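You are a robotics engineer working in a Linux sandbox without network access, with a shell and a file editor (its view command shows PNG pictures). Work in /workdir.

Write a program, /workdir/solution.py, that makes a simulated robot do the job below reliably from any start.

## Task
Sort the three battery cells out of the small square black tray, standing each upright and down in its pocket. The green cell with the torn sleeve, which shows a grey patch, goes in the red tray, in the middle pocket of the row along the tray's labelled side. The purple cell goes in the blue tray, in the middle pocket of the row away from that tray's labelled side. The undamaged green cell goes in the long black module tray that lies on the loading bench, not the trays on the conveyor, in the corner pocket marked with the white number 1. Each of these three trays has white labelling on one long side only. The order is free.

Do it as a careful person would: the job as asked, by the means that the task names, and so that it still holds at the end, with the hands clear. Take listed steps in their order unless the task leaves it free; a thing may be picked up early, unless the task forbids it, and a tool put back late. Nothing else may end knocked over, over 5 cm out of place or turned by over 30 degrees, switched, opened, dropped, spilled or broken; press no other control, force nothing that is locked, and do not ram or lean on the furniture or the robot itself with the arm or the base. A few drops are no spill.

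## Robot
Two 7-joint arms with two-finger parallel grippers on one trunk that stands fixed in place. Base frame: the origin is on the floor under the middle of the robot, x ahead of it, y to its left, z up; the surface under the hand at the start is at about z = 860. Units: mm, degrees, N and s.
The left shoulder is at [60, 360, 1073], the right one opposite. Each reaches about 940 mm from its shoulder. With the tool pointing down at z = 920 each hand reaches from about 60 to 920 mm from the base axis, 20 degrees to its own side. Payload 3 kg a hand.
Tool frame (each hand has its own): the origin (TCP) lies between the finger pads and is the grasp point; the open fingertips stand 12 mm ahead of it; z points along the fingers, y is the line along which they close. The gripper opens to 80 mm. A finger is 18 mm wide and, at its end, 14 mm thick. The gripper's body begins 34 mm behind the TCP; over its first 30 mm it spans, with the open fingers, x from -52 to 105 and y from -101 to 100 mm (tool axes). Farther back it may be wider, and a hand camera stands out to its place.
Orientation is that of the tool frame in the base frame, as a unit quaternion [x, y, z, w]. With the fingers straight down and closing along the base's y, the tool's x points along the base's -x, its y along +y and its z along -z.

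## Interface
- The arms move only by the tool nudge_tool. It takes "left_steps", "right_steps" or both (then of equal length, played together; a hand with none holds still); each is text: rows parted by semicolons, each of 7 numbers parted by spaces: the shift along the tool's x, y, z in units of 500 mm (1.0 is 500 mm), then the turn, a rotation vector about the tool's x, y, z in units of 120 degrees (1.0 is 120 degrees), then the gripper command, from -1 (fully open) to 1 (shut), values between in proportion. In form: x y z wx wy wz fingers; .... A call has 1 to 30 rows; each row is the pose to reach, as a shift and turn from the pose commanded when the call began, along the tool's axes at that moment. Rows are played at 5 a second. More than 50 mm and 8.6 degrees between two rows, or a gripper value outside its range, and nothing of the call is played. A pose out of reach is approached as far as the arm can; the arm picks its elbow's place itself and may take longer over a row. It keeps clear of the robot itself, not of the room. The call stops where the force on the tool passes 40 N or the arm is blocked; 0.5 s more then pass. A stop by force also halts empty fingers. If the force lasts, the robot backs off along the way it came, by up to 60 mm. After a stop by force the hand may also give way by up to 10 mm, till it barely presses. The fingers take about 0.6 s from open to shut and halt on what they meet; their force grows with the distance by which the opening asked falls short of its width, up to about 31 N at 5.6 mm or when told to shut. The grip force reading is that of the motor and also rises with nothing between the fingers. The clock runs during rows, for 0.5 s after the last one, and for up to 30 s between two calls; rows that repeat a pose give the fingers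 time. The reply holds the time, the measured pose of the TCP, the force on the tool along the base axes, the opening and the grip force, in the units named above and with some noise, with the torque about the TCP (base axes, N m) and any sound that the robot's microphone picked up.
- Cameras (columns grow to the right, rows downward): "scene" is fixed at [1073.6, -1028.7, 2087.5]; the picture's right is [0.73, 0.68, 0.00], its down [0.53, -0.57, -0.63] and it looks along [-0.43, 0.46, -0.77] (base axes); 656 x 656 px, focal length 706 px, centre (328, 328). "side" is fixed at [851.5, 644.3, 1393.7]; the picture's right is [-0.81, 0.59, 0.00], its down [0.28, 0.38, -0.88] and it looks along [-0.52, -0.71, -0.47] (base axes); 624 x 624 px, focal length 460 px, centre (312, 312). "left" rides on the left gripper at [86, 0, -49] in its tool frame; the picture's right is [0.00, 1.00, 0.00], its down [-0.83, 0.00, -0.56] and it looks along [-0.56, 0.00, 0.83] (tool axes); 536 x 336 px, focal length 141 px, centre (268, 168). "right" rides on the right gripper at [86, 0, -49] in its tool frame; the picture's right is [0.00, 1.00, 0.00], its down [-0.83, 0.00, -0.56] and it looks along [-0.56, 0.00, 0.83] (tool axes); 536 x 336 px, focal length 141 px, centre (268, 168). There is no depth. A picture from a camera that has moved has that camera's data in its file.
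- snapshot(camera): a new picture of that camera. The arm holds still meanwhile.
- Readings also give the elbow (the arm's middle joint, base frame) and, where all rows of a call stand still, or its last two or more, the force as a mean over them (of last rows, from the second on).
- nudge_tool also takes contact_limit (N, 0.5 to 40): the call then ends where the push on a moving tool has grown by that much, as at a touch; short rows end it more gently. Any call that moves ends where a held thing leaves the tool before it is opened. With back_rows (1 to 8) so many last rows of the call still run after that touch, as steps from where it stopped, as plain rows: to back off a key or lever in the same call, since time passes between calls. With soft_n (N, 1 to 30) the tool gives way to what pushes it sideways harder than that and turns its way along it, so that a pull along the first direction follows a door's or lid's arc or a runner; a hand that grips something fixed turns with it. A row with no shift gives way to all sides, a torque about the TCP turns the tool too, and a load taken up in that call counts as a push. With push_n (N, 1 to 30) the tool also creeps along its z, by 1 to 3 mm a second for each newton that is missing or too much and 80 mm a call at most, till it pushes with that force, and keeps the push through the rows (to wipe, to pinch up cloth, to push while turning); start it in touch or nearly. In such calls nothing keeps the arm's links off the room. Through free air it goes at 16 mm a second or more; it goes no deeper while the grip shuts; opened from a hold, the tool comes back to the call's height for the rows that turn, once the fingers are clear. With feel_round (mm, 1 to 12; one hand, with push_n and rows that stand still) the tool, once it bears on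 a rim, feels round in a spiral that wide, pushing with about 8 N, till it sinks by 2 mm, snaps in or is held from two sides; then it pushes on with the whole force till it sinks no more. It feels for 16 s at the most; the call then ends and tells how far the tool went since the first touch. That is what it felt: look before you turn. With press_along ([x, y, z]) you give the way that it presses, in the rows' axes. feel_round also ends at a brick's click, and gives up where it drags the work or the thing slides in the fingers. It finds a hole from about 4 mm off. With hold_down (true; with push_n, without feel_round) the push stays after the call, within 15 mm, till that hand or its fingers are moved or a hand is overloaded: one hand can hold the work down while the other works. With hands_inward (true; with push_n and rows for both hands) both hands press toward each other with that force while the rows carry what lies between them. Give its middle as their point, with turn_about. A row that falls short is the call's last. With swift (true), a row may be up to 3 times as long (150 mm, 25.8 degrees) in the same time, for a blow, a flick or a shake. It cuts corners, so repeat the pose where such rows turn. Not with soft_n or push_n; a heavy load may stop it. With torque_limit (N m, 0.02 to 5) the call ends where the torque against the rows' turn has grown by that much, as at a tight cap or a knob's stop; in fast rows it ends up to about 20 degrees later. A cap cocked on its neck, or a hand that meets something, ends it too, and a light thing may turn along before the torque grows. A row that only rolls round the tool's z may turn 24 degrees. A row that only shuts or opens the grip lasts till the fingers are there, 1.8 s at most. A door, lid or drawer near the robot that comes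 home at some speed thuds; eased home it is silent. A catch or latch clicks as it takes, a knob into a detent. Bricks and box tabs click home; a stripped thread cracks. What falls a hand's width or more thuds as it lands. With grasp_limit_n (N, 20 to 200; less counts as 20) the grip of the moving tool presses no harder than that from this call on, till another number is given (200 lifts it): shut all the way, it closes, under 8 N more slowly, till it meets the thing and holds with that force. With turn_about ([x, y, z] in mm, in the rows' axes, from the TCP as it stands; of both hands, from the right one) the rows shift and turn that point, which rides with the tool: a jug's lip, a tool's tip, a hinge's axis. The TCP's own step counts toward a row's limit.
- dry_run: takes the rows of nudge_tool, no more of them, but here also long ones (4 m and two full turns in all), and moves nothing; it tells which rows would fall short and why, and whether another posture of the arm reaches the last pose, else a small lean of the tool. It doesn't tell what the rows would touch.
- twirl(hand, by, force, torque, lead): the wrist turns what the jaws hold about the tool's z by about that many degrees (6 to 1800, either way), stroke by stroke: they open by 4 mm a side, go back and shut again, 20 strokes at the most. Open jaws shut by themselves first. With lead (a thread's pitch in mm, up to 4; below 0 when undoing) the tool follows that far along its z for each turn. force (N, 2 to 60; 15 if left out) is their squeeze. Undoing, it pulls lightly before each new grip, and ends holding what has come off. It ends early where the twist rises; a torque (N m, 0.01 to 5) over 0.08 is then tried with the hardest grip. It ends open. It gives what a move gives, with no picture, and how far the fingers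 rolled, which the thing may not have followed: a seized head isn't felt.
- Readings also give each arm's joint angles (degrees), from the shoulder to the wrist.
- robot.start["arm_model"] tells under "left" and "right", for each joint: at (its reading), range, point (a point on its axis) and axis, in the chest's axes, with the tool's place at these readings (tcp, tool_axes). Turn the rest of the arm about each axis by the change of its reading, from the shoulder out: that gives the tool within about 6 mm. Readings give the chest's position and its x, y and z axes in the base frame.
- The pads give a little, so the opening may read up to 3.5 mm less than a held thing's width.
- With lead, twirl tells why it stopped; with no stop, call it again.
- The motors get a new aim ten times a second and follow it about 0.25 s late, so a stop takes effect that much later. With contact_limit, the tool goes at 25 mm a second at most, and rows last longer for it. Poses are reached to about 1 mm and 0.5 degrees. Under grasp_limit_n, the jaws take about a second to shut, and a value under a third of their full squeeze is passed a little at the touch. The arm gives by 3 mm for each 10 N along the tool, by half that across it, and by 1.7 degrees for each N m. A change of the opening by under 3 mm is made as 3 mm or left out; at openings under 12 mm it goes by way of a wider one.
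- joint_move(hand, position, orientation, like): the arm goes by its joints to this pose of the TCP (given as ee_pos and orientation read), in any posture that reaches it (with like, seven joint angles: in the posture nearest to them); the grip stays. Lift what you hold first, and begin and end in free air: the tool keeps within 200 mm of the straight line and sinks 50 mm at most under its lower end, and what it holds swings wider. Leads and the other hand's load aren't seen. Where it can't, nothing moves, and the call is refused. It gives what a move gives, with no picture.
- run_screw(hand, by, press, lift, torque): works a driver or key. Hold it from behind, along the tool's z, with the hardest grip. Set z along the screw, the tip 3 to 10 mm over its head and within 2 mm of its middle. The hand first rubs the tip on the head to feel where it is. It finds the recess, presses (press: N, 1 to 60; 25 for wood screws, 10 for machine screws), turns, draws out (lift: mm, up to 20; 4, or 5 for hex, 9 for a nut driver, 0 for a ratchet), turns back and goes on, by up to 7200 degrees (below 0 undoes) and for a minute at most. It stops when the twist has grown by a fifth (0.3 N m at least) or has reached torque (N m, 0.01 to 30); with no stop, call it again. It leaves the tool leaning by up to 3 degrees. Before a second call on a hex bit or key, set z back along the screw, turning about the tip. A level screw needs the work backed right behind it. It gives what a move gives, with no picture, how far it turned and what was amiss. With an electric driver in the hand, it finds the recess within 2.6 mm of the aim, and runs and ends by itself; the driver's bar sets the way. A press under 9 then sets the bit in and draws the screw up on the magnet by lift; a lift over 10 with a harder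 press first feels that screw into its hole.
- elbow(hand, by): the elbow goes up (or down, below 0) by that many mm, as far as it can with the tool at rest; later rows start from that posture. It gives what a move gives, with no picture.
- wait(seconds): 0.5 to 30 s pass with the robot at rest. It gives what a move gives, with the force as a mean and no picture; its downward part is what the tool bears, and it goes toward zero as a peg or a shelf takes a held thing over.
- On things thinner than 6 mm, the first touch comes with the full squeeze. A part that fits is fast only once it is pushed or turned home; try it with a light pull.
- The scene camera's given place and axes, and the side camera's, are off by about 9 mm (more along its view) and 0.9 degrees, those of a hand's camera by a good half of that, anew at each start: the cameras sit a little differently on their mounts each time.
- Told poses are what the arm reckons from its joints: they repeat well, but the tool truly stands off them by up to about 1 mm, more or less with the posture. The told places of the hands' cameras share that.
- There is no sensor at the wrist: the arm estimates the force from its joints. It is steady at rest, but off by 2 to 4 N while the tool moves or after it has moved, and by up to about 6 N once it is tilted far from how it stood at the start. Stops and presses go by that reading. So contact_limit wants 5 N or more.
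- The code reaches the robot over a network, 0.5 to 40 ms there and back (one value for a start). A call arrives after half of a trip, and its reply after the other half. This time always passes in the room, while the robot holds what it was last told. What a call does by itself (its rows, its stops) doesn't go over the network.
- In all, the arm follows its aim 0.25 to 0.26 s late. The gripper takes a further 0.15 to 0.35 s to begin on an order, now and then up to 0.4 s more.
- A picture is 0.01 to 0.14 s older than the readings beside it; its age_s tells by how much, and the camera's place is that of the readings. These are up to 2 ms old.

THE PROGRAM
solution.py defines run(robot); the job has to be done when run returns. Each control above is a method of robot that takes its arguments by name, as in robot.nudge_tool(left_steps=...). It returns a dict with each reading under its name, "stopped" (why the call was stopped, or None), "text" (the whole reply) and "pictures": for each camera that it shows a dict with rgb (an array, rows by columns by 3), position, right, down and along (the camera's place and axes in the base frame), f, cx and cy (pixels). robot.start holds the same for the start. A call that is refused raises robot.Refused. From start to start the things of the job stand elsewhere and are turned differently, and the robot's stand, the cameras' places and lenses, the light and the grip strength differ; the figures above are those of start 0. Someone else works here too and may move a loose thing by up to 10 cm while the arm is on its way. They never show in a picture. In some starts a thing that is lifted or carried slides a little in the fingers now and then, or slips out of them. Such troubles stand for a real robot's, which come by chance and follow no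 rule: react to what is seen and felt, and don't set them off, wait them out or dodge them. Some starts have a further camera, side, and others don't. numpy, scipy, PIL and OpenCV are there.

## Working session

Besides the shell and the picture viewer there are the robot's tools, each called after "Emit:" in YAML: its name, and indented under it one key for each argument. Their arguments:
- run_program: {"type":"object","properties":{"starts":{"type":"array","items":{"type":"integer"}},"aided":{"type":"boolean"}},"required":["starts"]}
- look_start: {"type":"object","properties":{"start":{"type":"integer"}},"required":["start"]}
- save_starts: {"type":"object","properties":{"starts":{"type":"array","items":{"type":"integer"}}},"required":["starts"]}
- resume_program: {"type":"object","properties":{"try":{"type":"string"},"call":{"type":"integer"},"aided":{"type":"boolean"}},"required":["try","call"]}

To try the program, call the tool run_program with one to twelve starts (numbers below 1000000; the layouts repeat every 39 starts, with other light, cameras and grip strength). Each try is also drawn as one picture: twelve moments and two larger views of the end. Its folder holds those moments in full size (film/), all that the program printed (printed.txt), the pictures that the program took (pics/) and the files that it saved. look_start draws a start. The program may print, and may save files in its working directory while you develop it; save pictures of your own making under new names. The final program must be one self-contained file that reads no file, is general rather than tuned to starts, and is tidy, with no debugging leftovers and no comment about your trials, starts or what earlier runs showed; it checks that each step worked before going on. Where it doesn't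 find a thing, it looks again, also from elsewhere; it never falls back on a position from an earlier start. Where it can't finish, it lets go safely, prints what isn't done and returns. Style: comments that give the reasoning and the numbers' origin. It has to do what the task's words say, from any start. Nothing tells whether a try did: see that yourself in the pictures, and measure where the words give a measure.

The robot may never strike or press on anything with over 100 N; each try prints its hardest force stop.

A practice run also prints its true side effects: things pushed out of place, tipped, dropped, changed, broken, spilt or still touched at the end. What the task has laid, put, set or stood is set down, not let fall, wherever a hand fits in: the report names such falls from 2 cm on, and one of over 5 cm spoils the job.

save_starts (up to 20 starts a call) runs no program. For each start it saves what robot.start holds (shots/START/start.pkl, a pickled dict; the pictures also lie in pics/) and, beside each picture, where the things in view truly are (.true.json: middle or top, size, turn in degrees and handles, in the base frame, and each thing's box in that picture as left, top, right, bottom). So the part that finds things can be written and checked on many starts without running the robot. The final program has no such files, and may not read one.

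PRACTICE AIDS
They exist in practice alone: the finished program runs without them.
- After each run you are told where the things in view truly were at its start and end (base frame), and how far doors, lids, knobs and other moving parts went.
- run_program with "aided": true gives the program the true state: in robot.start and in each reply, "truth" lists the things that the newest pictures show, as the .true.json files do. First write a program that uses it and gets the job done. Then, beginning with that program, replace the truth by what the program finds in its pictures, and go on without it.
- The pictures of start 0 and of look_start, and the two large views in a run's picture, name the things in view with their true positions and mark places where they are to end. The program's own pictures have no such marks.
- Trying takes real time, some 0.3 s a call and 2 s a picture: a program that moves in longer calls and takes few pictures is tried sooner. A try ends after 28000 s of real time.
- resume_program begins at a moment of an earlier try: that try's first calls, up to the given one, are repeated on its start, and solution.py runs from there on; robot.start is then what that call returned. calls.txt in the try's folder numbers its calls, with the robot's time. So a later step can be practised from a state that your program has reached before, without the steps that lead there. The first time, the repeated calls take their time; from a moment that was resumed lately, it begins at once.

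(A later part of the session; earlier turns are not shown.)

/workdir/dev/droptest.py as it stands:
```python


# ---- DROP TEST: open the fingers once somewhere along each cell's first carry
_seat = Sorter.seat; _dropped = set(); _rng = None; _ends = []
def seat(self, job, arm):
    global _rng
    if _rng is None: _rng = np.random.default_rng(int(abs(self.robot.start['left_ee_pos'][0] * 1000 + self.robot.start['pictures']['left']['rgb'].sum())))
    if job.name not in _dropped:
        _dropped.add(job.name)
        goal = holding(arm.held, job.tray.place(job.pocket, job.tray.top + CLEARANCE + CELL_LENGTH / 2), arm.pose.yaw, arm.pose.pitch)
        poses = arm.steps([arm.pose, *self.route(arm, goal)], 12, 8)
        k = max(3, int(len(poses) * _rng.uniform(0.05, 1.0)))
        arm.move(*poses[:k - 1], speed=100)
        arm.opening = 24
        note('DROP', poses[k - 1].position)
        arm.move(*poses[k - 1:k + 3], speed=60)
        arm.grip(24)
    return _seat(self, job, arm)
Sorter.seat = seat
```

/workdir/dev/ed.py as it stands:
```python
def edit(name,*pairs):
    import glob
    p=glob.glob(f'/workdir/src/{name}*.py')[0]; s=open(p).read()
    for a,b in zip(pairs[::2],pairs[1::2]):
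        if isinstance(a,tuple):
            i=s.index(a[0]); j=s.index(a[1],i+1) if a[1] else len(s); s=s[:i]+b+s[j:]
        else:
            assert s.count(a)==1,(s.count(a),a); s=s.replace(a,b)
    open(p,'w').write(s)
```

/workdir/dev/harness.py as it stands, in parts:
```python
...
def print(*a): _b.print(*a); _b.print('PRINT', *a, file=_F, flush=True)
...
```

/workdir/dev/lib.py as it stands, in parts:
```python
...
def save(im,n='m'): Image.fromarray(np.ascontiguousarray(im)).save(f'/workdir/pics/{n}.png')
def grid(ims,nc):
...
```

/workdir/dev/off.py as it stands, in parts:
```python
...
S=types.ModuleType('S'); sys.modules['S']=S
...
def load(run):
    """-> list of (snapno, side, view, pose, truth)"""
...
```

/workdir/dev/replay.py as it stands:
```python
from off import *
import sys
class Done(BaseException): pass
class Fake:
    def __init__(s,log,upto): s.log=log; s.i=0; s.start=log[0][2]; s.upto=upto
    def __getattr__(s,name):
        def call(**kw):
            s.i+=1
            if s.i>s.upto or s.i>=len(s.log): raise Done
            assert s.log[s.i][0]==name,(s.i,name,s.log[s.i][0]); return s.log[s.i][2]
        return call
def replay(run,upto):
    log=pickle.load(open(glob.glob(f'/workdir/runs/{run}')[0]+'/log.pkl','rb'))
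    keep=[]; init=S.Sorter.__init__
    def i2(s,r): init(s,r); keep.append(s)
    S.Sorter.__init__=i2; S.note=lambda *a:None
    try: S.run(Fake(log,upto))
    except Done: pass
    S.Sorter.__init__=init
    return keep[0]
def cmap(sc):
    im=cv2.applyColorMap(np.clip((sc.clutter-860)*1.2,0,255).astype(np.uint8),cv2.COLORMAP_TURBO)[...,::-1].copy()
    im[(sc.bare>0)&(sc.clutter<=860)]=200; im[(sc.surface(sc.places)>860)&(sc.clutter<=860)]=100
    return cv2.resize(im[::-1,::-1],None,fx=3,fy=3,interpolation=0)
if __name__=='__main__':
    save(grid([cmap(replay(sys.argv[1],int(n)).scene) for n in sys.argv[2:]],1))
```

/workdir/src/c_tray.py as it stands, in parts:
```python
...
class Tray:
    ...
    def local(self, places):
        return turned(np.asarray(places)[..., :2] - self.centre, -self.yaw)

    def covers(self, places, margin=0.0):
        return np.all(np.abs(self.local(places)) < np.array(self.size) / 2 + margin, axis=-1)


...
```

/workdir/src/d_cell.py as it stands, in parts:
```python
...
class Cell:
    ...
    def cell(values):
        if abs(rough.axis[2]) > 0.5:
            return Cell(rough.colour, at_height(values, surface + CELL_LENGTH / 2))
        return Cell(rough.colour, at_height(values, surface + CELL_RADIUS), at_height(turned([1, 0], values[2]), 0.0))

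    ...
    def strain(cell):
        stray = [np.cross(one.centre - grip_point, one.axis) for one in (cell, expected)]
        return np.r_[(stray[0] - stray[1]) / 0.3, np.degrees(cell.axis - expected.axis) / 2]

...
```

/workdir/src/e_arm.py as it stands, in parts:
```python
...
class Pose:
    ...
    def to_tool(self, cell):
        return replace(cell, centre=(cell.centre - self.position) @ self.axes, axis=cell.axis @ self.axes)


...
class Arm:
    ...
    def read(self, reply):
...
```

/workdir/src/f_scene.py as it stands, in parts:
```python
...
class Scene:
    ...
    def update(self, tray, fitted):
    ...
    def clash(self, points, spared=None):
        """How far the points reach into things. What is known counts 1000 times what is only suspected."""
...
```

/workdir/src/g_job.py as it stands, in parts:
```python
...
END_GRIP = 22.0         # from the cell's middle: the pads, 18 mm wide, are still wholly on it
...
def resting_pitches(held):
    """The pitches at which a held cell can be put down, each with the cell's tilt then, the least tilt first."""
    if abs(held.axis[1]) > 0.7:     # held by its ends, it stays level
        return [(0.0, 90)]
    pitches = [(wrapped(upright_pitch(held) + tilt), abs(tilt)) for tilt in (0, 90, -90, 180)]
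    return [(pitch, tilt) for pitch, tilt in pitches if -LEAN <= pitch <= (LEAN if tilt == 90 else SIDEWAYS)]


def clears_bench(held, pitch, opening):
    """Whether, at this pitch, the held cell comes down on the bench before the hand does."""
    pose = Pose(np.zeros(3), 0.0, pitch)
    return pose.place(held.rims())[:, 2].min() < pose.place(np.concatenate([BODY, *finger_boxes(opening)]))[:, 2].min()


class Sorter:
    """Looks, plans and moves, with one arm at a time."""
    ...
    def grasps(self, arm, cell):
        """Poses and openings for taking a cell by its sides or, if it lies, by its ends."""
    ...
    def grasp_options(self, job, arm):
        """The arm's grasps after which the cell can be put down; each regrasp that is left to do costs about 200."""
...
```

```bash
cd /workdir; cat src/f_scene.py; cat dev/harness.py dev/off.py dev/lib.py
```

```text
# --------------------------------------------------------------- the bench

@dataclass(eq=False)
class Job:
    """A cell and the pocket that it goes in."""
    name: str
    tray: Tray
    pocket: np.ndarray
    cell: Cell = None           # where it was last seen
    resting: bool = True        # false while it is carried or lost

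    @property
    def done(self):
        goal = cell_in(self.tray, self.pocket, self.cell.colour)
        return self.resting and np.linalg.norm(self.cell.head - goal.head) < 3


class Scene:
    """What is known of the bench: the trays, the cells, and how high other things may stand."""

    STEP = 8.0

    def __init__(self):
        self.square = black_tray("square tray", 6)
        module, red, blue = black_tray("module tray", 20), coloured_tray("red"), coloured_tray("blue")
        self.trays = [module, self.square, red, blue]
        # The module's numbers count up along its y, so number 1 is at the first column's end on the labelled side.
        self.jobs = [Job("torn green cell", red, np.array([18.0, 0.0])),
                     Job("purple cell", blue, np.array([-18.0, 0.0])),
                     Job("undamaged green cell", module, module.pockets[7])]
        self.places = self.grid(self.STEP)
        self.levels = BENCH + np.arange(0, 200, 15.0)
        self.solid = np.ones(self.levels.shape + self.places.shape[:2], bool)
        self.bare = np.zeros(self.places.shape[:2])     # votes for and against bare bench
        self.clutter = np.full(self.bare.shape, self.levels[-1])
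        self.front = 0.0            # x of the bench's front edge

    @staticmethod
    def grid(step):
        """Places over all that the two arms reach."""
        return lattice(np.arange(100, 1000, step), np.arange(-1300, 1300, step))

    def others(self, tray):
        return [other for other in self.trays
                if other is not tray and other.colour == tray.colour and other.centre is not None]

    def find_trays(self, views):
        """Place the trays from views of the whole bench; tell which are missing.

        The long black tray goes first, as the square one would also fit on its end.
        """
        places = self.grid(4.0)
        for tray in self.trays:
            tray.centre = None
        for tray in self.trays:
            found, fit = match_outline(footprint(views, tray, places, self.others(tray)), places, tray, 90)
            note("find", tray.name, found.centre, found.yaw, round(fit, 2))  #DEV
            if fit > 0.45:      # a whole tray scores 0.6 to 0.9
                tray.centre, tray.yaw = found.centre, found.yaw
        return [tray.name for tray in self.trays if tray.centre is None]

    def locate(self, views, tray):
        """Measure a tray anew in views from well above it; tell whether that worked."""
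        sighted = sight_tray(views, tray, self.others(tray))
        return any(self.update(tray, fit_tray(views, [rough] * len(views))) for rough in lookalikes(sighted))

    def calibrate(self, views, tray):
        """How the camera really sits on its hand, from views of a tray; None if they do not bear any mounting out.

        It can be off by 20 mm along its view, which alters the scale so much that the search has to start nearer.
        """
        for along in (0, 10, -10, 20, -20):
            for rough in lookalikes(tray):
                for view in views:
                    view.set_mount([0, 0, along, 0, 0, 0])
                if fit_tray(views, [sight_tray([view], rough, self.others(tray)) for view in views], calibrate=True):
                    return views[0].mount
        return None

    def refine(self, view, tray, pocket, leeway):
        """Measure a tray from close by, where one pocket looks like the next; so it may not have moved far."""
        fitted = fit_tray([view], [tray])
        near = fitted is not None and np.linalg.norm(fitted.place(pocket, 0) - tray.place(pocket, 0)) < leeway
        return near and self.update(tray, fitted)

    def update(self, tray, fitted):
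        if fitted is None:
            return False
        for job in self.jobs:       # cells in a tray go where it goes
            if job.cell and job.resting and tray.covers(job.cell.centre):
                job.cell.centre = fitted.place(tray.local(job.cell.centre), job.cell.centre[2])
        tray.centre, tray.yaw = fitted.centre, fitted.yaw
        return True

    def clear_space(self, view):
        """Strike out the space through which a view sees the bare bench, a tray, or the floor before the bench."""
        rgb = cv2.GaussianBlur(view.rgb, (0, 0), 1.0)
        light = np.log(rgb.mean(axis=2) + 0.05)
        even = (np.hypot(*np.gradient(light)) < 0.014) & (np.abs(light) < 0.5) & (view.seen > 0)
        even &= np.abs(np.log((rgb[..., 0] + 0.05) / (rgb[..., 2] + 0.05))) < 0.09      # the floor is warmer
        patches, _ = ndimage.label(ndimage.binary_erosion(even, iterations=2))
        ground = view.ground()
        # Machine housings and a brightly lit floor are as grey as the bench, but no tray lies on them.
        foremost = min(tray.corners[:, 0].min() for tray in self.trays)
        counts = np.bincount(patches[(self.surface(ground, 60) > BENCH) & (ground[..., 0] > foremost + 50)], minlength=1)
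        bench = np.isin(patches, 1 + np.flatnonzero(counts[1:] > 30))
        places = at_height(self.places, BENCH)
        votes = view.sample(np.where(bench, 2, -1).astype(np.float32), places)      # it is often hidden or shaded
        self.bare += np.nan_to_num(votes) * (view.steepness(places) > STEEP)
        self.front = min(self.places[np.argmax(np.sum(self.bare > 0, axis=1) > 30), 0, 0], foremost)
        clear = ndimage.binary_dilation(bench, iterations=4) | view.sleeves | (ground[..., 0] < self.front + 20)
        clear |= self.surface(ground, 25) > BENCH       # with the shade round a tray
        image = cv2.medianBlur(clear.astype(np.float32), 5)
        for solid, z in zip(self.solid, self.levels):
            solid &= ~(view.sample(image, at_height(self.places, z)) > 0.5)
        heights = BENCH + 15 * np.cumprod(self.solid, axis=0).sum(axis=0)     # nothing floats
        self.clutter = ndimage.maximum_filter(np.where(self.places[..., 0] < self.front, BENCH, heights), 3)

    def surface(self, points, margin=0.0):
        """Height of the tray or bench under the points."""
        heights = np.full(np.shape(points)[:-1], BENCH)
        for tray in self.trays:
            if tray.centre is not None:
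                heights = np.maximum(heights, tray.top * tray.covers(points, margin))
        return heights

    def clash(self, points, spared=None):
        """How far the points reach into things. What is known counts 1000 times what is only suspected."""
        depth = np.clip(self.surface(points, 1.0) - points[:, 2], 0, 10)
        for job in self.jobs:
            if job.cell and job.resting and job is not spared:
                offsets = points - job.cell.centre
                along = np.clip(offsets @ job.cell.axis, -CELL_LENGTH / 2, CELL_LENGTH / 2)
                depth += np.maximum(CELL_RADIUS + 4 - np.linalg.norm(offsets - np.outer(along, job.cell.axis), axis=1), 0)
        index = np.clip(np.round((points[:, :2] - self.places[0, 0]) / self.STEP), 0, np.array(self.bare.shape) - 1)
        return 1000 * depth.sum() + np.clip(self.clutter[tuple(index.astype(int).T)] - points[:, 2], 0, 10).sum()

    def other_cells(self, view, job):
        mask = np.zeros(view.seen.shape, bool)
        for other in self.jobs:
            if other is not job and other.resting and other.cell.colour == job.cell.colour:
                if (other.cell.centre - view.origin) @ view.axes[:, 2] > 40:
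                    mask |= view.outline(other.cell.rims(), 5)
        return mask

    def sightings(self, view, job):
        """Places where the view shows the colour of the job's cell, the nearest to its last place first."""
        mask = view.sleeve_mask(job.cell.colour) & ~self.other_cells(view, job) & (view.seen > 0)
        _, _, stats, middles = cv2.connectedComponentsWithStats(mask.astype(np.uint8))
        places = view.on_plane(middles[1:], BENCH + 25)
        areas = stats[1:, cv2.CC_STAT_AREA] * ((places - view.origin) @ view.axes[:, 2] / view.focal) ** 2
        # Between its grey patch and its glaring end, the torn cell shows as little as 120 mm2 of green.
        places = places[(areas > 90) & (view.steepness(places) > 0.4)]
        return sorted(places, key=lambda place: np.linalg.norm(place - job.cell.centre))

    def measure_cell(self, views, job):
        """Fit the job's cell to the views; tell whether it was there and still."""
        sightings = [self.sightings(view, job) for view in views]
        job.resting = False
        if not all(sightings):
            return False
        job.cell = replace(job.cell, centre=sightings[-1][0])
        hulls = [sleeve_hull(view, job.cell.colour, view.outline(cube(places[0], 45)), self.other_cells(view, job))
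                 for view, places in zip(views, sightings)]
        if all(hull is not None for hull in hulls):
            cell = self.cell_in_pocket(views, hulls, job.cell) or self.loose_cell(views, hulls, job.cell)
            job.cell, job.resting = cell or job.cell, cell is not None
        return job.resting

    def cell_in_pocket(self, views, hulls, rough):
        """The cell standing right down in a pocket near the rough one, if its silhouettes show just that."""
        def mismatch(tray, cell):
            return max(np.abs(hull_misses(view, hull, cell, tray.top)).mean() for view, hull in zip(views, hulls))

        cells = [(tray, cell_in(tray, pocket, rough.colour)) for tray in self.trays
                 for pocket in tray.pockets[np.linalg.norm(tray.pockets - tray.local(rough.centre), axis=1) < 80]]
        best = min(cells, key=lambda pair: mismatch(*pair), default=None)
        note("in pocket", best and (best[1].centre, round(mismatch(*best), 2), head_offset(views, best[1])))  #DEV
        return best[1] if best and mismatch(*best) < 1.8 and abs(head_offset(views, best[1])) < 7 else None

    def loose_cell(self, views, hulls, rough):
        """The cell in any pose. Its distance is what the pictures tell worst, so it is put on what lies under it."""
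        cell, miss = fit_resting_cell(views, hulls, rough)
        points, surface = cell.skin(), self.surface(cell.centre)
        gap = np.min(points[:, 2] - self.surface(points, -3))
        note("cell fit", cell.centre, cell.axis, round(miss, 2), round(gap, 1))  #DEV
        if miss > 1.2 or not -15 < gap < 50:
            return None
        # The free fit is good to 9 degrees and 6 mm, or 11 mm along the axis of a standing cell.
        # A cell that leans on a tray slopes by 18 degrees or more.
        slope, height = abs(90 - cell.tilt), cell.centre[2] - surface
        if slope < 12 and abs(height - CELL_RADIUS) < 7 or slope > 80 and -7 < height - CELL_LENGTH / 2 < 16:
            return settled_cell(views, hulls, cell, surface)
        sight = np.mean([view.origin for view in views], axis=0) - cell.centre
        if -4 < gap < 8:        # beyond that it is sunk in a pocket's mouth, or lies on some other thing
            cell.centre = cell.centre - gap * sight / sight[2]
        return replace(cell, axis=cell.axis if cell.axis[2] >= 0 else -cell.axis)

    def strike_out(self, place):
        """Take back that there is bare bench at a place."""
        self.bare[np.linalg.norm(self.places - place[:2], axis=-1) < 80] = -np.inf

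    def free_spots(self):
        """Places on the bare bench, each with the room round it."""
        bare = ndimage.binary_closing(self.bare > 0, iterations=2) & (self.surface(self.places) == BENCH)
        room = self.STEP * ndimage.distance_transform_edt(bare & (self.places[..., 0] > self.front))[::3, ::3]
        return self.places[::3, ::3][room > 20], room[room > 20]



# ---- DEV HARNESS
import pickle as _pickle, traceback as _tb, time as _time, builtins as _b
np.set_printoptions(precision=2, suppress=True, linewidth=250, legacy="1.25")
_F = open('dbg.txt', 'w')
def note(*a): _b.print('   ', *a, file=_F, flush=True)
def print(*a): _b.print(*a); _b.print('PRINT', *a, file=_F, flush=True)
class _Rec:
    def __init__(s, robot):
        s._r = robot; s.start = robot.start; s.Refused = robot.Refused; s.log = [('start', {}, dict(robot.start))]; s.T = {}; s.n = 0; s.np = 0
        s._upd(robot.start)
    def _upd(s, r):
        for t in r.get('truth', []):
            o = s.T.get(t['name']); s.T[t['name']] = t
            if 'pocket' in t['name']:
                if not o or o['top'] != t['top']: note('TRUE', t['name'], t['top'])
            elif 'cell' in t['name'] or 'tray' in t['name']:
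                if not o or any(o.get(k) != t.get(k) for k in ('centre', 'tilt')): note('TRUE', t['name'], t.get('centre'), t.get('yaw'), t.get('tilt'))
    def __getattr__(s, name):
        def call(**kw):
            r = getattr(s._r, name)(**kw); s.log.append((name, kw, dict(r))); s.n += 1
            sd = 'left' if 'left_steps' in kw else 'right' if 'right_steps' in kw else None
            if name == 'snapshot': s.np += 1; _b.print(s.n, 'SNAP', s.np, kw['camera'], file=_F)
            elif name == 'dry_run':
                if 'every row' not in r['text']: _b.print(s.n, 'dry', r['text'][:160].replace('\n', ' '), file=_F)
            elif sd:
                _b.print(s.n, sd[0].upper(), kw[sd + '_steps'].count(';') + 1, 't', r['clock'], r[sd + '_ee_pos'], 'F', r[sd + '_force'], 'w', r[sd + '_grip_width'], r[sd + '_grip_force'], [k for k in kw if 'steps' not in k] or '', r['stopped'] or '', file=_F, flush=True)
            s._upd(r)
            return r
        return call
_run = run
def run(robot):
    rec = _Rec(robot); t0 = _time.process_time()
    try:
        _run(rec)
    except Exception:
        print(_tb.format_exc()[-900:])
    note('cpu', _time.process_time() - t0)
    _pickle.dump(rec.log, open('log.pkl', 'wb'))
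import sys, glob, time
from lib import *
import types
S=types.ModuleType('S'); sys.modules['S']=S
exec(compile(''.join(open(f).read() for f in sorted(glob.glob('/workdir/src/*.py'))),'sol','exec'),S.__dict__)
S.note=print
np.set_printoptions(precision=2,suppress=True,linewidth=200)
def white(p):
    im=p['rgb'][:210].reshape(-1,3).astype(float); l=im.mean(1); return np.median(im[l>l.mean()],0)
def mkview(e,w,mount=np.zeros(6)):
    tag,side,r,sn,T=e
    v=S.View(sn['pictures'][side],w,mount)
    R=Rot.from_quat(r[side+'_orientation']).as_matrix(); p=np.array(r[side+'_ee_pos']); o=r[side+'_grip_width']/2
    for sg in(-1,1):
        pts=np.array([[x,sg*(o+y),z] for x in(-11,11) for y,z in[(-2,13),(16,13),(16,-10),(-2,-10)]]); v.seen[v.outline(pts@R.T+p,3)]=0
        pts=np.array([[x,sg*(o+y),z] for x in(-12,12) for y,z in[(8,-10),(17,-10),(32,-40),(8,-40)]]); v.seen[v.outline(pts@R.T+p,3)]=0
    v.seen[296:]=0
    v.tool=(p,R)
    return v
class _Fake:
    def __init__(s,start): s.start=start
def load(run):
    """-> list of (snapno, side, view, pose, truth)"""
    log=pickle.load(open(glob.glob(f'/workdir/runs/{run}')[0]+'/log.pkl','rb'))
    arms={sd:S.Arm(_Fake(log[0][2]),sd) for sd in('left','right')}
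    out=[None]; T={}
    for name,kw,r in log:
        for t in r.get('truth',[]): T[t['name']]=t
        if 'left_ee_pos' in r:
            for a in arms.values(): a.read(r)
        if name=='snapshot':
            a=arms[kw['camera']]; v=a.view(r); v.side=a.side; v.pose=a.pose; v.T=dict(T); v.raw=r['pictures'][a.side]; v.n=len(out); v.width=a.width; out.append(v)
    return out
def trays(T):
    from dataclasses import replace
    return {k:replace(t,centre=np.array(T[n]['centre'][:2]),yaw=T[n]['yaw']) for k,t,n in [('red',S.coloured_tray('red'),'reject tray'),('blue',S.coloured_tray('blue'),'sample tray'),('module',S.black_tray('m',20),'module tray'),('square',S.black_tray('s',6),'spare tray')]}
import pickle, json, glob, numpy as np, cv2
from PIL import Image
from scipy.spatial.transform import Rotation as Rot
def proj(p,P):
    M=np.array([p['right'],p['down'],p['along']]); q=(P-np.array(p['position']))@M.T
    z=np.maximum(q[...,2],1e-3)
    return np.stack([p['cx']+p['f']*q[...,0]/z-0.5,p['cy']+p['f']*q[...,1]/z-0.5],-1)
def ortho(p,c,yaw,z,xr,yr,res):
    a=np.radians(yaw); X,Y=np.meshgrid(np.arange(xr[0],xr[1],res),np.arange(yr[0],yr[1],res),indexing='ij')
    P=np.stack([c[0]+np.cos(a)*X-np.sin(a)*Y,c[1]+np.sin(a)*X+np.cos(a)*Y,X*0+z],-1)
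    uv=proj(p,P).astype(np.float32)
    return cv2.remap(p['rgb'],uv[...,0],uv[...,1],cv2.INTER_CUBIC)
def save(im,n='m'): Image.fromarray(np.ascontiguousarray(im)).save(f'/workdir/pics/{n}.png')
def grid(ims,nc):
    ims=list(ims)
    h=max(i.shape[0] for i in ims); w=max(i.shape[1] for i in ims)
    out=[]
    for i in ims:
        c=np.zeros((h,w,3),np.uint8); c[:i.shape[0],:i.shape[1]]=i if i.ndim==3 else i[...,None]; out.append(c)
    ims=out
    while len(ims)%nc: ims.append(ims[0]*0)
    return np.vstack([np.hstack(ims[i:i+nc]) for i in range(0,len(ims),nc)])
def gam(im,g=0.5): return (255*(im/255.)**g).astype(np.uint8)
```

```bash
cd /workdir; for s in 60 71 76; do echo == $s; ls runs/019_start$s | head -20; grep -n "no room\|DROP\|Not done" runs/019_start$s/dbg.txt | head -5; done; sed -n 1,400p runs/019_start76/dbg.txt | grep -n -A45 DROP | cut -c1-200 | head -80
```

```text
== 60
calls.txt
dbg.txt
film
film.png
log.pkl
pics
printed.txt
solution.py
108:    DROP [294.62 178.58 945.6 ]
146:PRINT torn green cell: there is no room or reach to grasp the cell; looking again
166:PRINT torn green cell: there is no room or reach to grasp the cell; looking again
186:PRINT torn green cell: there is no room or reach to grasp the cell; looking again
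206:PRINT torn green cell: there is no room or reach to grasp the cell; looking again
== 71
calls.txt
dbg.txt
film
film.png
log.pkl
pics
printed.txt
solution.py
144:    DROP [390.18  99.74 945.3 ]
179:PRINT torn green cell: there is no room or reach to grasp the cell; looking again
191:PRINT torn green cell: there is no room or reach to grasp the cell; looking again
203:PRINT torn green cell: there is no room or reach to grasp the cell; looking again
215:PRINT torn green cell: there is no room or reach to grasp the cell; looking again
== 76
calls.txt
dbg.txt
film
film.png
log.pkl
pics
printed.txt
solution.py
109:    DROP [397.79 130.65 944.8 ]
147:PRINT torn green cell: there is no room or reach to grasp the cell; looking again
167:PRINT torn green cell: there is no room or reach to grasp the cell; looking again
187:PRINT torn green cell: there is no room or reach to grasp the cell; looking again
207:PRINT torn green cell: there is no room or reach to grasp the cell; looking again
109:    DROP [397.79 130.65 944.8 ]
110-82 L 4 t 97.0 [411.0, 159.2, 945.5] F [0.4, -2.4, -1.2] w 23.6 0.0  
111-    TRUE torn battery cell [438.0, 103.0, 869.0] 90.0 90
112-    TRUE reject tray middle front pocket [437.0, 221.0, 864.0]
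113-    TRUE reject tray [420.0, 215.0, 873.0] 21.0 0
114-83 L 2 t 98.3 [411.1, 159.3, 945.5] F [0.3, -2.4, -1.1] w 43.6 0.2  
115-84 L 2 t 99.2 [410.8, 159.9, 974.8] F [0.6, -1.0, 0.1] w 43.6 0.1  
116-85 L 2 t 100.7 [410.8, 159.8, 974.8] F [0.4, -1.0, 0.0] w 79.6 0.1  
117-PRINT torn green cell: the cell has left the fingers; looking again
118-    option look 20.8 left [ 480.42  119.44 1005.  ] -45 0
119-87 L 6 t 102.5 [480.6, 119.8, 1004.9] F [0.9, -1.1, 0.5] w 79.6 0.0  
120-89 SNAP 20 left
121-    option look 20.8 left [ 480.42  119.44 1005.  ] 45 0
122-91 L 13 t 106.8 [480.2, 119.7, 1005.1] F [-1.2, -0.5, -0.3] w 79.6 0.1  
123-93 SNAP 21 left
124-    fit_tray red tray 0.33 [4, 6] [-2.2   3.3  -0.21]
125-    fit_tray red tray 0.32 [4, 6] [-0.01 -0.01  0.01]
126-    in pocket (array([428.9 ,  61.93, 898.5 ]), 25.37, 5.0)
127-    cell fit [438.1  101.81 869.08] [-1.    0.    0.04] 0.46 -1.4
128-    option look 17.8 left [ 504.12   56.65 1005.  ] 15 0
129-95 L 5 t 109.9 [504.9, 55.9, 1005.4] F [0.8, -1.4, -1.4] w 79.6 0.0  
130-97 SNAP 22 left
131-    option look 23.8 left [ 504.12   56.65 1005.  ] -75 0
132-99 L 12 t 113.9 [504.0, 57.4, 1005.1] F [0.5, -1.4, -0.8] w 79.6 0.1  
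133-101 SNAP 23 left
134-    fit_tray square tray 0.85 [43, 37] [-1.92 -2.11  0.13]
135-    fit_tray square tray 0.87 [43, 37] [ 0.01 -0.01  0.  ]
136-    in pocket (array([429.34,  62.3 , 898.5 ]), 27.13, 15.0)
137-    cell fit [437.69 101.93 867.33] [-1.   -0.01  0.  ] 0.46 -1.8
138-    option look 55.8 left [406.52 101.39 930.65] 38 0
139-103 L 16 t 119.4 [406.6, 101.4, 930.5] F [0.0, -0.8, -0.2] w 79.6 0.1  
140-105 SNAP 24 left
141-    ring [0.61 0.61 0.62 0.64 0.66 0.63 0.54 0.44 0.39] 1.5620995
142-    option look 66.3 left [527.39  22.52 930.65] -73 0
143-107 L 16 t 124.3 [527.4, 22.3, 929.9] F [0.9, -1.5, 1.0] w 79.6 0.0  
144-109 SNAP 25 left
145-    ring [0.38 0.39 0.39 0.38 0.39 0.44 0.53 0.59 0.6 ] 0.6992255
146-110 L 18 t 130.5 [391.2, 619.6, 1178.9] F [0.0, -1.3, 0.6] w 79.6 0.0  
147-PRINT torn green cell: there is no room or reach to grasp the cell; looking again
148-    option look 20.8 left [ 504.06   56.76 1005.  ] -45 0
149-114 L 16 t 137.9 [503.9, 58.6, 1005.3] F [0.8, -0.8, -0.7] w 79.6 0.0  
150-116 SNAP 26 left
151-    option look 20.8 left [ 504.06   56.76 1005.  ] 45 0
152-118 L 13 t 142.9 [503.1, 55.6, 1005.2] F [1.2, -1.3, 1.3] w 79.6 0.1  
153-120 SNAP 27 left
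154-    fit_tray square tray 0.71 [39, 36] [-0.2  -0.43 -0.09]
```

```bash
cd /workdir/dev; cat > t30.py <<'E'
from replay import *
import re
for st in (76,60,71):
    d=open(f'/workdir/runs/019_start{st}/dbg.txt').read().split('no room or reach')[0]
    n=int(re.findall(r'\n(\d+) SNAP',d)[-1])
    s=replay(f'019_start{st}',n)
    job=s.scene.jobs[0]; print(st,n,job.cell, [(t.name,t.centre,round(t.yaw,1),t.size,t.local(job.cell.centre)) for t in s.scene.trays if t.covers(job.cell.centre,60)])
    pickle.dump((s.scene,),open(f'/tmp/sc{st}.pkl','wb'))
    for arm in s.arms[:1]:
        o=sorted(s.grasp_options(job,arm),key=lambda o:o[0])
        for c,a,p,op in o[:4]: print('  ',round(c),a.side,p,op,round(a.strain(p)))
        for p,op in s.grasps(arm,job.cell):
            if op==80:
                h=p.to_tool(job.cell)
                print('  END',p,round(s.clash([p],op,spared=job)),round(arm.strain(p)),[S.clears_bench(h,pi,op) for pi,t in S.resting_pitches(h)])
E
python3 t30.py
```

```text
Traceback (most recent call last):
  File "sol", line 704, in ask
  File "/workdir/dev/replay.py", line 10, in call
    assert s.log[s.i][0]==name,(s.i,name,s.log[s.i][0]); return s.log[s.i][2]
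           ^^^^^^^^^^^^^^^^^^^
AssertionError: (81, 'dry_run', 'nudge_tool')

During handling of the above exception, another exception occurred:

Traceback (most recent call last):
  File "/workdir/dev/t30.py", line 6, in <module>
    s=replay(f'019_start{st}',n)
  File "/workdir/dev/replay.py", line 17, in replay
    try: S.run(Fake(log,upto))
         ~~~~~^^^^^^^^^^^^^^^^
  File "sol", line 1501, in run
  File "sol", line 1486, in attempt
  File "sol", line 1469, in sort
  File "sol", line 1375, in seat
  File "sol", line 1355, in hover
  File "sol", line 1064, in choose
  File "sol", line 711, in reaches
  File "sol", line 705, in ask
TypeError: catching classes that do not inherit from BaseException is not allowed
```

```bash
cd /workdir/dev; cat >> replay.py <<'E'
def with_drop():
    src=open('/workdir/dev/droptest.py').read()
    if hasattr(S,'_seat'): S.Sorter.seat=S._seat
    exec(src,S.__dict__)
E
sed -i 's/class Fake:/class Fake:\n    class Refused(Exception): pass/' replay.py
sed -i 's/^    s=replay/    with_drop(); s=replay/' t30.py; python3 t30.py
```

```text
torn green cell: the cell has left the fingers; looking again
76 109 Cell(colour='green', centre=array([438.01, 101.9 , 869.15]), axis=array([ 1.  ,  0.02, -0.  ])) [('square tray', array([434.35,   0.54]), np.float64(-0.1), (188, 184.2), array([  3.43, 101.37])), ('red tray', array([420.53, 213.93]), np.float64(21.4), (86, 122), array([ -24.66, -110.67]))]
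   12493 left Pose(position=array([437.95, 105.9 , 875.15]), yaw=np.float64(-89.07526413193486), pitch=0.0) 80.0 6
   12648 left Pose(position=array([437.95, 105.9 , 875.15]), yaw=np.float64(90.92473586806514), pitch=0.0) 80.0 221
   32443 left Pose(position=array([438.01, 101.9 , 875.15]), yaw=np.float64(-89.07526413193486), pitch=0.0) 80.0 5
   32712 left Pose(position=array([438.01, 101.9 , 875.15]), yaw=np.float64(90.92473586806514), pitch=0.0) 80.0 225
  END Pose(position=array([438.01, 101.9 , 875.15]), yaw=np.float64(-89.07526413193486), pitch=0.0) 31857 5 [np.True_]
  END Pose(position=array([438.08,  97.9 , 875.15]), yaw=np.float64(-89.07526413193486), pitch=0.0) 51951 5 [np.True_]
  END Pose(position=array([437.95, 105.9 , 875.15]), yaw=np.float64(-89.07526413193486), pitch=0.0) 11907 6 [np.True_]
  END Pose(position=array([438.01, 101.9 , 875.15]), yaw=np.float64(90.92473586806514), pitch=0.0) 31906 225 [np.True_]
  END Pose(position=array([437.95, 105.9 , 875.15]), yaw=np.float64(90.92473586806514), pitch=0.0) 11845 221 [np.True_]
  END Pose(position=array([438.08,  97.9 , 875.15]), yaw=np.float64(90.92473586806514), pitch=0.0) 51861 229 [np.True_]
torn green cell: the cell has left the fingers; looking again
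60 109 Cell(colour='green', centre=array([328.74, 160.83, 869.15]), axis=array([ 0.99,  0.15, -0.  ])) [('square tray', array([312.97,  51.29]), np.float64(-0.3), (188, 184.2), array([ 15.18, 109.63])), ('blue tray', array([347.83, 255.26]), np.float64(78.3), (86, 122), array([-96.33,  -0.4 ]))]
   4198 left Pose(position=array([328.15, 164.79, 875.15]), yaw=np.float64(-81.52749381079437), pitch=0.0) 80.0 5
   12431 left Pose(position=array([328.15, 164.79, 875.15]), yaw=np.float64(98.47250618920563), pitch=0.0) 80.0 319
   19070 left Pose(position=array([328.74, 160.83, 875.15]), yaw=np.float64(-81.52749381079437), pitch=0.0) 80.0 4
   22198 left Pose(position=array([328.74, 160.83, 875.15]), yaw=np.float64(98.47250618920563), pitch=0.0) 80.0 332
  END Pose(position=array([328.74, 160.83, 875.15]), yaw=np.float64(-81.52749381079437), pitch=0.0) 18485 4 [np.True_]
  END Pose(position=array([329.33, 156.88, 875.15]), yaw=np.float64(-81.52749381079437), pitch=0.0) 31757 4 [np.True_]
  END Pose(position=array([328.15, 164.79, 875.15]), yaw=np.float64(-81.52749381079437), pitch=0.0) 3612 5 [np.True_]
  END Pose(position=array([328.74, 160.83, 875.15]), yaw=np.float64(98.47250618920563), pitch=0.0) 21286 332 [np.True_]
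  END Pose(position=array([328.15, 164.79, 875.15]), yaw=np.float64(98.47250618920563), pitch=0.0) 11531 319 [np.True_]
  END Pose(position=array([329.33, 156.88, 875.15]), yaw=np.float64(98.47250618920563), pitch=0.0) 31443 327 [np.True_]
torn green cell: the cell has slid in the fingers; looking again
torn green cell: the cell has left the fingers; looking again
71 129 Cell(colour='green', centre=array([403.  , 129.43, 880.3 ]), axis=array([-0.35,  0.86, -0.37])) [('red tray', array([467.15, 166.09]), np.float64(106.3), (86, 122), array([-17.21,  71.85]))]
   13639 left Pose(position=array([409.74, 112.83, 894.86]), yaw=np.float64(112.08737575212658), pitch=np.float64(40.0)) 44.0 231
   13699 left Pose(position=array([409.74, 112.83, 894.86]), yaw=np.float64(112.08737575212658), pitch=np.float64(40.0)) 26.0 231
   15854 left Pose(position=array([409.74, 112.83, 894.86]), yaw=np.float64(112.08737575212658), pitch=np.float64(30.0)) 44.0 220
   15914 left Pose(position=array([409.74, 112.83, 894.86]), yaw=np.float64(112.08737575212658), pitch=np.float64(30.0)) 26.0 220
```

```bash
cd /workdir/dev; cat > t31.py <<'E'
from replay import *
import re
for st in (76,60,71):
    d=open(f'/workdir/runs/019_start{st}/dbg.txt').read().split('no room or reach')[0]
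    n=int(re.findall(r'\n(\d+) SNAP',d)[-1])
    with_drop(); s=replay(f'019_start{st}',n)
    job=s.scene.jobs[0]; print(st,n,[j.cell.centre for j in s.scene.jobs])
    for j in s.scene.jobs[1:]: j.resting=False
    for arm in s.arms:
        o=sorted(s.grasp_options(job,arm),key=lambda o:o[0])
        for c,a,p,op in o[:3]: print('  ',round(c),a.side,p,op,round(a.strain(p)))
E
python3 t31.py; ls ../runs/019_start71/pics | tail -5; grep -n SNAP ../runs/019_start71/dbg.txt | sed -n 22,32p
```

```text
torn green cell: the cell has left the fingers; looking again
76 109 [array([438.01, 101.9 , 869.15]), array([511.74,  62.11, 898.5 ]), array([356.96, -61.03, 898.5 ])]
   587 left Pose(position=array([437.95, 105.9 , 875.15]), yaw=np.float64(-89.07526413193486), pitch=0.0) 80.0 6
   802 left Pose(position=array([437.95, 105.9 , 875.15]), yaw=np.float64(90.92473586806514), pitch=0.0) 80.0 221
   20585 left Pose(position=array([438.01, 101.9 , 875.15]), yaw=np.float64(-89.07526413193486), pitch=0.0) 80.0 5
   635 right Pose(position=array([437.95, 105.9 , 875.15]), yaw=np.float64(90.92473586806514), pitch=0.0) 80.0 4
   913 right Pose(position=array([437.95, 105.9 , 875.15]), yaw=np.float64(-89.07526413193486), pitch=0.0) 80.0 282
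   20634 right Pose(position=array([438.01, 101.9 , 875.15]), yaw=np.float64(90.92473586806514), pitch=0.0) 80.0 4
torn green cell: the cell has left the fingers; looking again
60 109 [array([328.74, 160.83, 869.15]), array([390.55, 112.62, 898.5 ]), array([235.38, -10.05, 898.5 ])]
   586 left Pose(position=array([328.15, 164.79, 875.15]), yaw=np.float64(-81.52749381079437), pitch=0.0) 80.0 5
   900 left Pose(position=array([328.15, 164.79, 875.15]), yaw=np.float64(98.47250618920563), pitch=0.0) 80.0 319
   10584 left Pose(position=array([328.74, 160.83, 875.15]), yaw=np.float64(-81.52749381079437), pitch=0.0) 80.0 4
   635 right Pose(position=array([328.15, 164.79, 875.15]), yaw=np.float64(98.47250618920563), pitch=0.0) 80.0 4
   868 right Pose(position=array([328.15, 164.79, 875.15]), yaw=np.float64(-81.52749381079437), pitch=0.0) 80.0 237
   10634 right Pose(position=array([328.74, 160.83, 875.15]), yaw=np.float64(98.47250618920563), pitch=0.0) 80.0 4
torn green cell: the cell has slid in the fingers; looking again
torn green cell: the cell has left the fingers; looking again
71 129 [array([403.  , 129.43, 880.3 ]), array([477.82,  31.07, 898.5 ]), array([322.06, -90.84, 898.5 ])]
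   13639 left Pose(position=array([409.74, 112.83, 894.86]), yaw=np.float64(112.08737575212658), pitch=np.float64(40.0)) 44.0 231
   13699 left Pose(position=array([409.74, 112.83, 894.86]), yaw=np.float64(112.08737575212658), pitch=np.float64(40.0)) 26.0 231
   15854 left Pose(position=array([409.74, 112.83, 894.86]), yaw=np.float64(112.08737575212658), pitch=np.float64(30.0)) 44.0 220
   13471 right Pose(position=array([409.74, 112.83, 894.86]), yaw=np.float64(112.08737575212658), pitch=np.float64(40.0)) 44.0 12
   13531 right Pose(position=array([409.74, 112.83, 894.86]), yaw=np.float64(112.08737575212658), pitch=np.float64(40.0)) 26.0 12
   15694 right Pose(position=array([409.74, 112.83, 894.86]), yaw=np.float64(112.08737575212658), pitch=np.float64(30.0)) 44.0 9
616_right.png
624_right.json
624_right.png
628_right.json
628_right.png
126:96 SNAP 22 left
136:103 SNAP 23 left
157:112 SNAP 24 left
160:116 SNAP 25 left
167:120 SNAP 26 left
171:124 SNAP 27 left
176:129 SNAP 28 left
182:136 SNAP 29 left
185:140 SNAP 30 left
194:147 SNAP 31 left
197:151 SNAP 32 left
```

```bash
cd /workdir/dev; python3 -c "
from lib import *
ims=[np.array(Image.open(f'/workdir/runs/019_start71/pics/{n}_left.png').convert('RGB')) for n in (112,116,120,124,129,136)]
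save(grid([cv2.resize(i,None,fx=1.3,fy=1.3,interpolation=cv2.INTER_CUBIC) for i in ims],2))"; sed -n 144,180p ../runs/019_start71/dbg.txt | cut -c1-170
```

```text
    DROP [390.18  99.74 945.3 ]
105 L 4 t 124.1 [411.2, 125.2, 945.5] F [0.9, -2.1, 0.9] w 24.4 0.1  
    TRUE torn battery cell [402.0, 130.0, 880.0] 53.0 110
    TRUE reject tray middle front pocket [461.0, 184.0, 864.0]
    TRUE purple battery cell [501.0, 59.0, 898.0] 168.0 0
    TRUE green battery cell [327.0, -36.0, 898.0] 170.0 0
    TRUE spare tray [414.0, 12.0, 870.0] 170.0 0
106 L 2 t 125.4 [411.1, 125.3, 945.5] F [1.3, -1.1, 0.4] w 44.5 0.1  
107 L 2 t 126.3 [411.3, 125.2, 975.0] F [0.5, -1.5, -1.3] w 44.5 0.1  
108 L 2 t 127.7 [411.4, 125.3, 975.0] F [0.6, -1.8, -0.9] w 80.1 0.0  
PRINT torn green cell: the cell has left the fingers; looking again
    option look 20.8 left [ 477.71   80.75 1005.  ] -45 0
110 L 5 t 129.4 [477.4, 80.5, 1005.2] F [1.5, -1.9, -1.9] w 80.1 0.0  
112 SNAP 24 left
    option look 20.8 left [ 477.71   80.75 1005.  ] 45 0
114 L 12 t 133.6 [478.0, 80.9, 1004.8] F [1.5, 0.8, 0.3] w 80.1 0.1  
116 SNAP 25 left
    fit_tray red tray 0.35 [6, 6] [ 0.63  0.09 -0.  ]
    fit_tray red tray 0.34 [6, 6] [-0. -0. -0.]
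    in pocket (array([437.64, 138.72, 896.5 ]), 25.3, 17.0)
    cell fit [402.95 129.47 879.87] [-0.35  0.86 -0.37] 0.2 -0.4
    option look 54.4 left [510.16  80.28 928.18] 74 0
118 L 6 t 136.8 [510.6, 80.2, 928.0] F [0.6, -0.5, 1.3] w 80.1 0.0  
120 SNAP 26 left
    ring [0.57 0.56 0.56 0.48 0.98 0.95 0.57 0.25 0.41] 2.9596925
    option look 54.7 left [458.31  13.71 928.18] -77 0
122 L 22 t 142.9 [458.1, 13.4, 927.8] F [1.6, -0.6, -0.3] w 80.1 0.2  
124 SNAP 27 left
    ring [0.25 0.26 0.23 0.38 0.66 0.64 0.32 0.18 0.23] 3.1430964
    option look 48.8 left [414.99 102.19 928.18] 88 0
126 L 22 t 149.1 [422.0, 100.4, 944.7] F [1.7, -1.5, -0.2] w 80.1 0.1  
127 L 2 t 150.0 [414.5, 102.1, 928.1] F [-0.1, -1.2, 1.4] w 80.1 0.0  
129 SNAP 28 left
    ring [0.53 0.5  0.5  0.6  0.99 0.92 0.56 0.4  0.4 ] 2.3785002
130 L 16 t 155.0 [390.0, 619.7, 1180.8] F [0.5, -0.5, -1.4] w 80.1 0.0  
PRINT torn green cell: there is no room or reach to grasp the cell; looking again
    option look 20.8 left [ 469.41   84.82 1005.  ] -45 0Traceback (most recent call last):
  File "<string>", line 3, in <module>
    ims=[np.array(Image.open(f'/workdir/runs/019_start71/pics/{n}_left.png').convert('RGB')) for n in (112,116,120,124,129,136)]
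                  ~~~~~~~~~~^^^^^^^^^^^^^^^^^^^^^^^^^^^^^^^^^^^^^^^^^^^^^^^^
    fp = builtins.open(filename, "rb")
FileNotFoundError: [Errno 2] No such file or directory: '/workdir/runs/019_start71/pics/112_left.png'
```

View /workdir/pics/m.png

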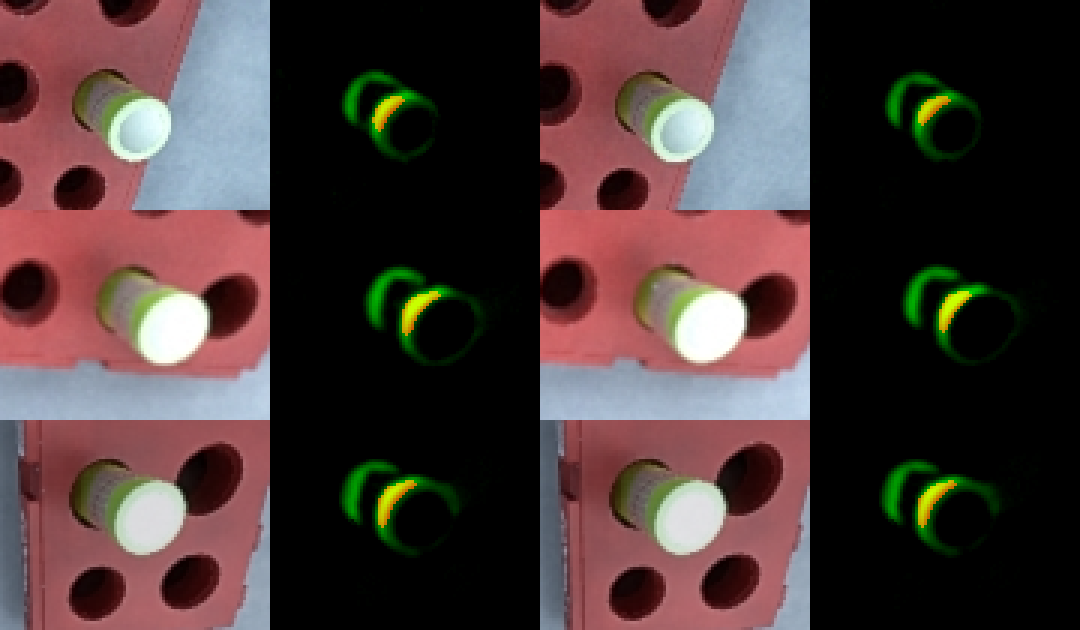

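```bash
cd /workdir/dev; python3 -c "
from off import *
V=load('019_start71')
save(grid([cv2.resize(V[n].raw['rgb'],None,fx=1.3,fy=1.3,interpolation=cv2.INTER_CUBIC) for n in (24,26,27,28)],2))"
```

```text
(no output)
```

View /workdir/pics/m.png

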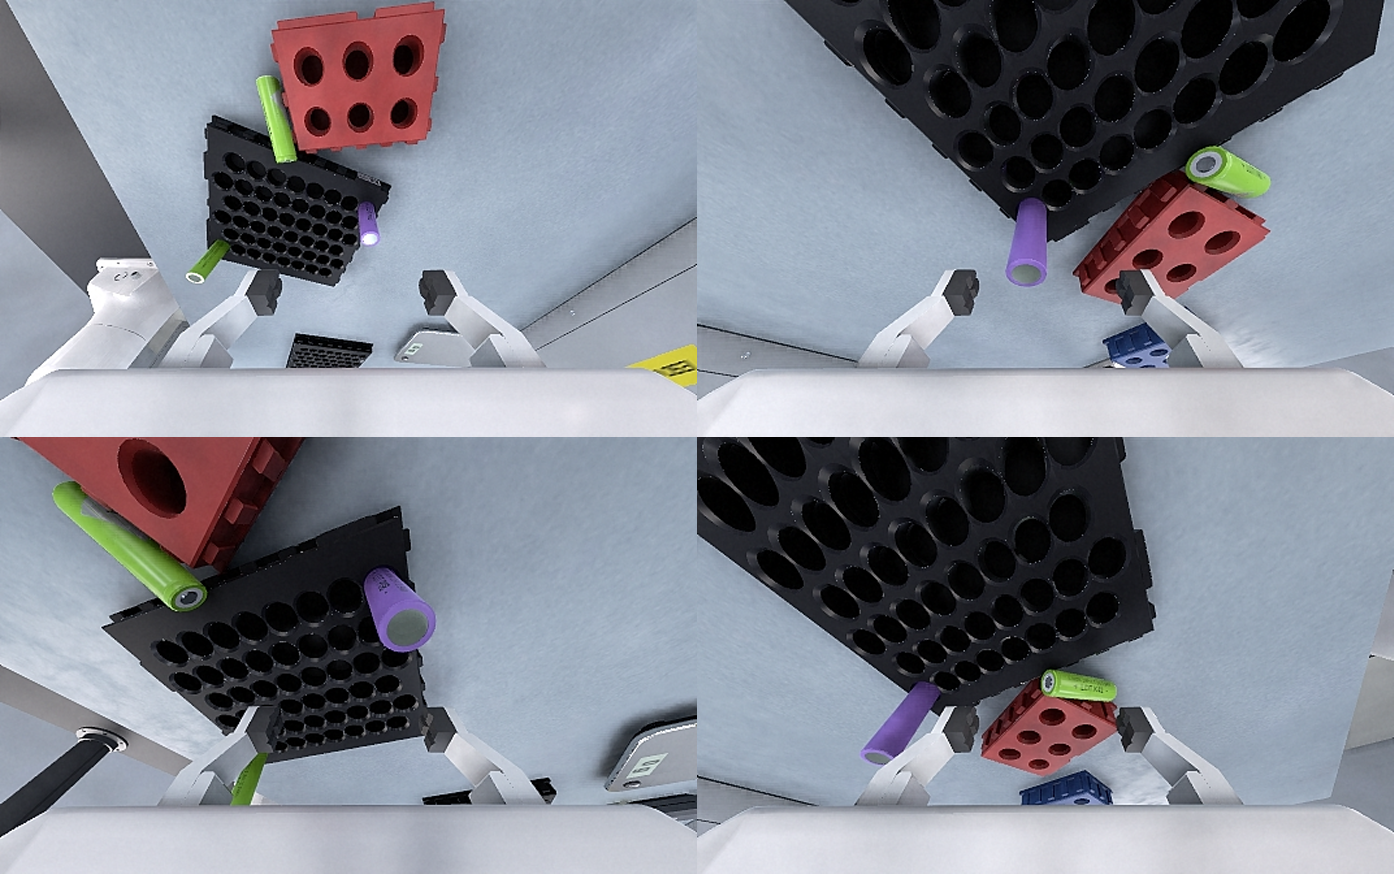

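```bash
cd /workdir/dev; cp -r ../src /tmp/src_before; cat > e40.py <<'E'
from ed import edit
edit('g_',
"""            for shift in np.linspace(-END_GRIP, END_GRIP, 3 if standing else 9):
""","""            for shift in END_GRIP * (np.linspace(-1, 1, 3) if standing else np.linspace(-1.5, 1.5, 13)):
""",
"""[0, 4, -4]).reshape(-1, 2):""","""[0, 4, -4, 7, -7]).reshape(-1, 2):""",
"""        \"\"\"The arm's grasps after which the cell can be put down; each regrasp that is left to do costs about 200.\"\"\"""",
"""        \"\"\"The arm's grasps after which the cell can be put down; those that leave a regrasp to do cost the most.\"\"\"""",
"""            cost += (np.linalg.norm((job.cell.centre - pose.position)[:2]) + abs(pose.pitch)) / 4       # less droop
""","""            cost += 20 * max(abs(held.centre @ held.axis) - END_GRIP, 0)        # the pads overhang the cell's end
            cost += (np.linalg.norm((job.cell.centre - pose.position)[:2]) + abs(pose.pitch)) / 4       # less droop
""")
E
python3 e40.py; cat > t32.py <<'E'
from replay import *
log=pickle.load(open('/workdir/runs/019_start71/log.pkl','rb'))
s=S.Sorter(Fake(log,0)); s.scene,=pickle.load(open('/tmp/sc71.pkl','rb'))
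from dataclasses import replace
for moved in (0,1):
    if moved: s.scene.update(s.scene.square, replace(s.scene.square,centre=np.array([414.,12]),yaw=-10))
    job=s.scene.jobs[0]
    for arm in s.arms:
        o=sorted(s.grasp_options(job,arm),key=lambda o:o[0])
        for c,a,p,op in o[:3]: print('  ',round(c),a.side,p,op,round(a.strain(p)),p.to_tool(job.cell))
E
python3 t32.py
```

```text
   1721 left Pose(position=array([413.59, 103.34, 898.88]), yaw=np.float64(292.0873757521266), pitch=np.float64(-10.0)) 44.0 3 Cell(colour='green', centre=array([30.96, -0.  , 13.4 ]), axis=array([0.98, 0.  , 0.2 ]))
   1781 left Pose(position=array([413.59, 103.34, 898.88]), yaw=np.float64(292.0873757521266), pitch=np.float64(-10.0)) 26.0 3 Cell(colour='green', centre=array([30.96, -0.  , 13.4 ]), axis=array([0.98, 0.  , 0.2 ]))
   1919 left Pose(position=array([413.59, 103.34, 898.88]), yaw=np.float64(112.08737575212658), pitch=np.float64(10.0)) 44.0 201 Cell(colour='green', centre=array([-30.96,   0.  ,  13.4 ]), axis=array([-0.98,  0.  ,  0.2 ]))
   1774 right Pose(position=array([413.59, 103.34, 898.88]), yaw=np.float64(112.08737575212658), pitch=np.float64(10.0)) 44.0 6 Cell(colour='green', centre=array([-30.96,   0.  ,  13.4 ]), axis=array([-0.98,  0.  ,  0.2 ]))
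   1834 right Pose(position=array([413.59, 103.34, 898.88]), yaw=np.float64(112.08737575212658), pitch=np.float64(10.0)) 26.0 6 Cell(colour='green', centre=array([-30.96,   0.  ,  13.4 ]), axis=array([-0.98,  0.  ,  0.2 ]))
   1946 right Pose(position=array([413.59, 103.34, 898.88]), yaw=np.float64(292.0873757521266), pitch=np.float64(-10.0)) 44.0 178 Cell(colour='green', centre=array([30.96, -0.  , 13.4 ]), axis=array([0.98, 0.  , 0.2 ]))
   1721 left Pose(position=array([413.59, 103.34, 898.88]), yaw=np.float64(292.0873757521266), pitch=np.float64(-10.0)) 44.0 3 Cell(colour='green', centre=array([30.96, -0.  , 13.4 ]), axis=array([0.98, 0.  , 0.2 ]))
   1781 left Pose(position=array([413.59, 103.34, 898.88]), yaw=np.float64(292.0873757521266), pitch=np.float64(-10.0)) 26.0 3 Cell(colour='green', centre=array([30.96, -0.  , 13.4 ]), axis=array([0.98, 0.  , 0.2 ]))
   1919 left Pose(position=array([413.59, 103.34, 898.88]), yaw=np.float64(112.08737575212658), pitch=np.float64(10.0)) 44.0 201 Cell(colour='green', centre=array([-30.96,   0.  ,  13.4 ]), axis=array([-0.98,  0.  ,  0.2 ]))
   1774 right Pose(position=array([413.59, 103.34, 898.88]), yaw=np.float64(112.08737575212658), pitch=np.float64(10.0)) 44.0 6 Cell(colour='green', centre=array([-30.96,   0.  ,  13.4 ]), axis=array([-0.98,  0.  ,  0.2 ]))
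   1834 right Pose(position=array([413.59, 103.34, 898.88]), yaw=np.float64(112.08737575212658), pitch=np.float64(10.0)) 26.0 6 Cell(colour='green', centre=array([-30.96,   0.  ,  13.4 ]), axis=array([-0.98,  0.  ,  0.2 ]))
   1946 right Pose(position=array([413.59, 103.34, 898.88]), yaw=np.float64(292.0873757521266), pitch=np.float64(-10.0)) 44.0 178 Cell(colour='green', centre=array([30.96, -0.  , 13.4 ]), axis=array([0.98, 0.  , 0.2 ]))
```

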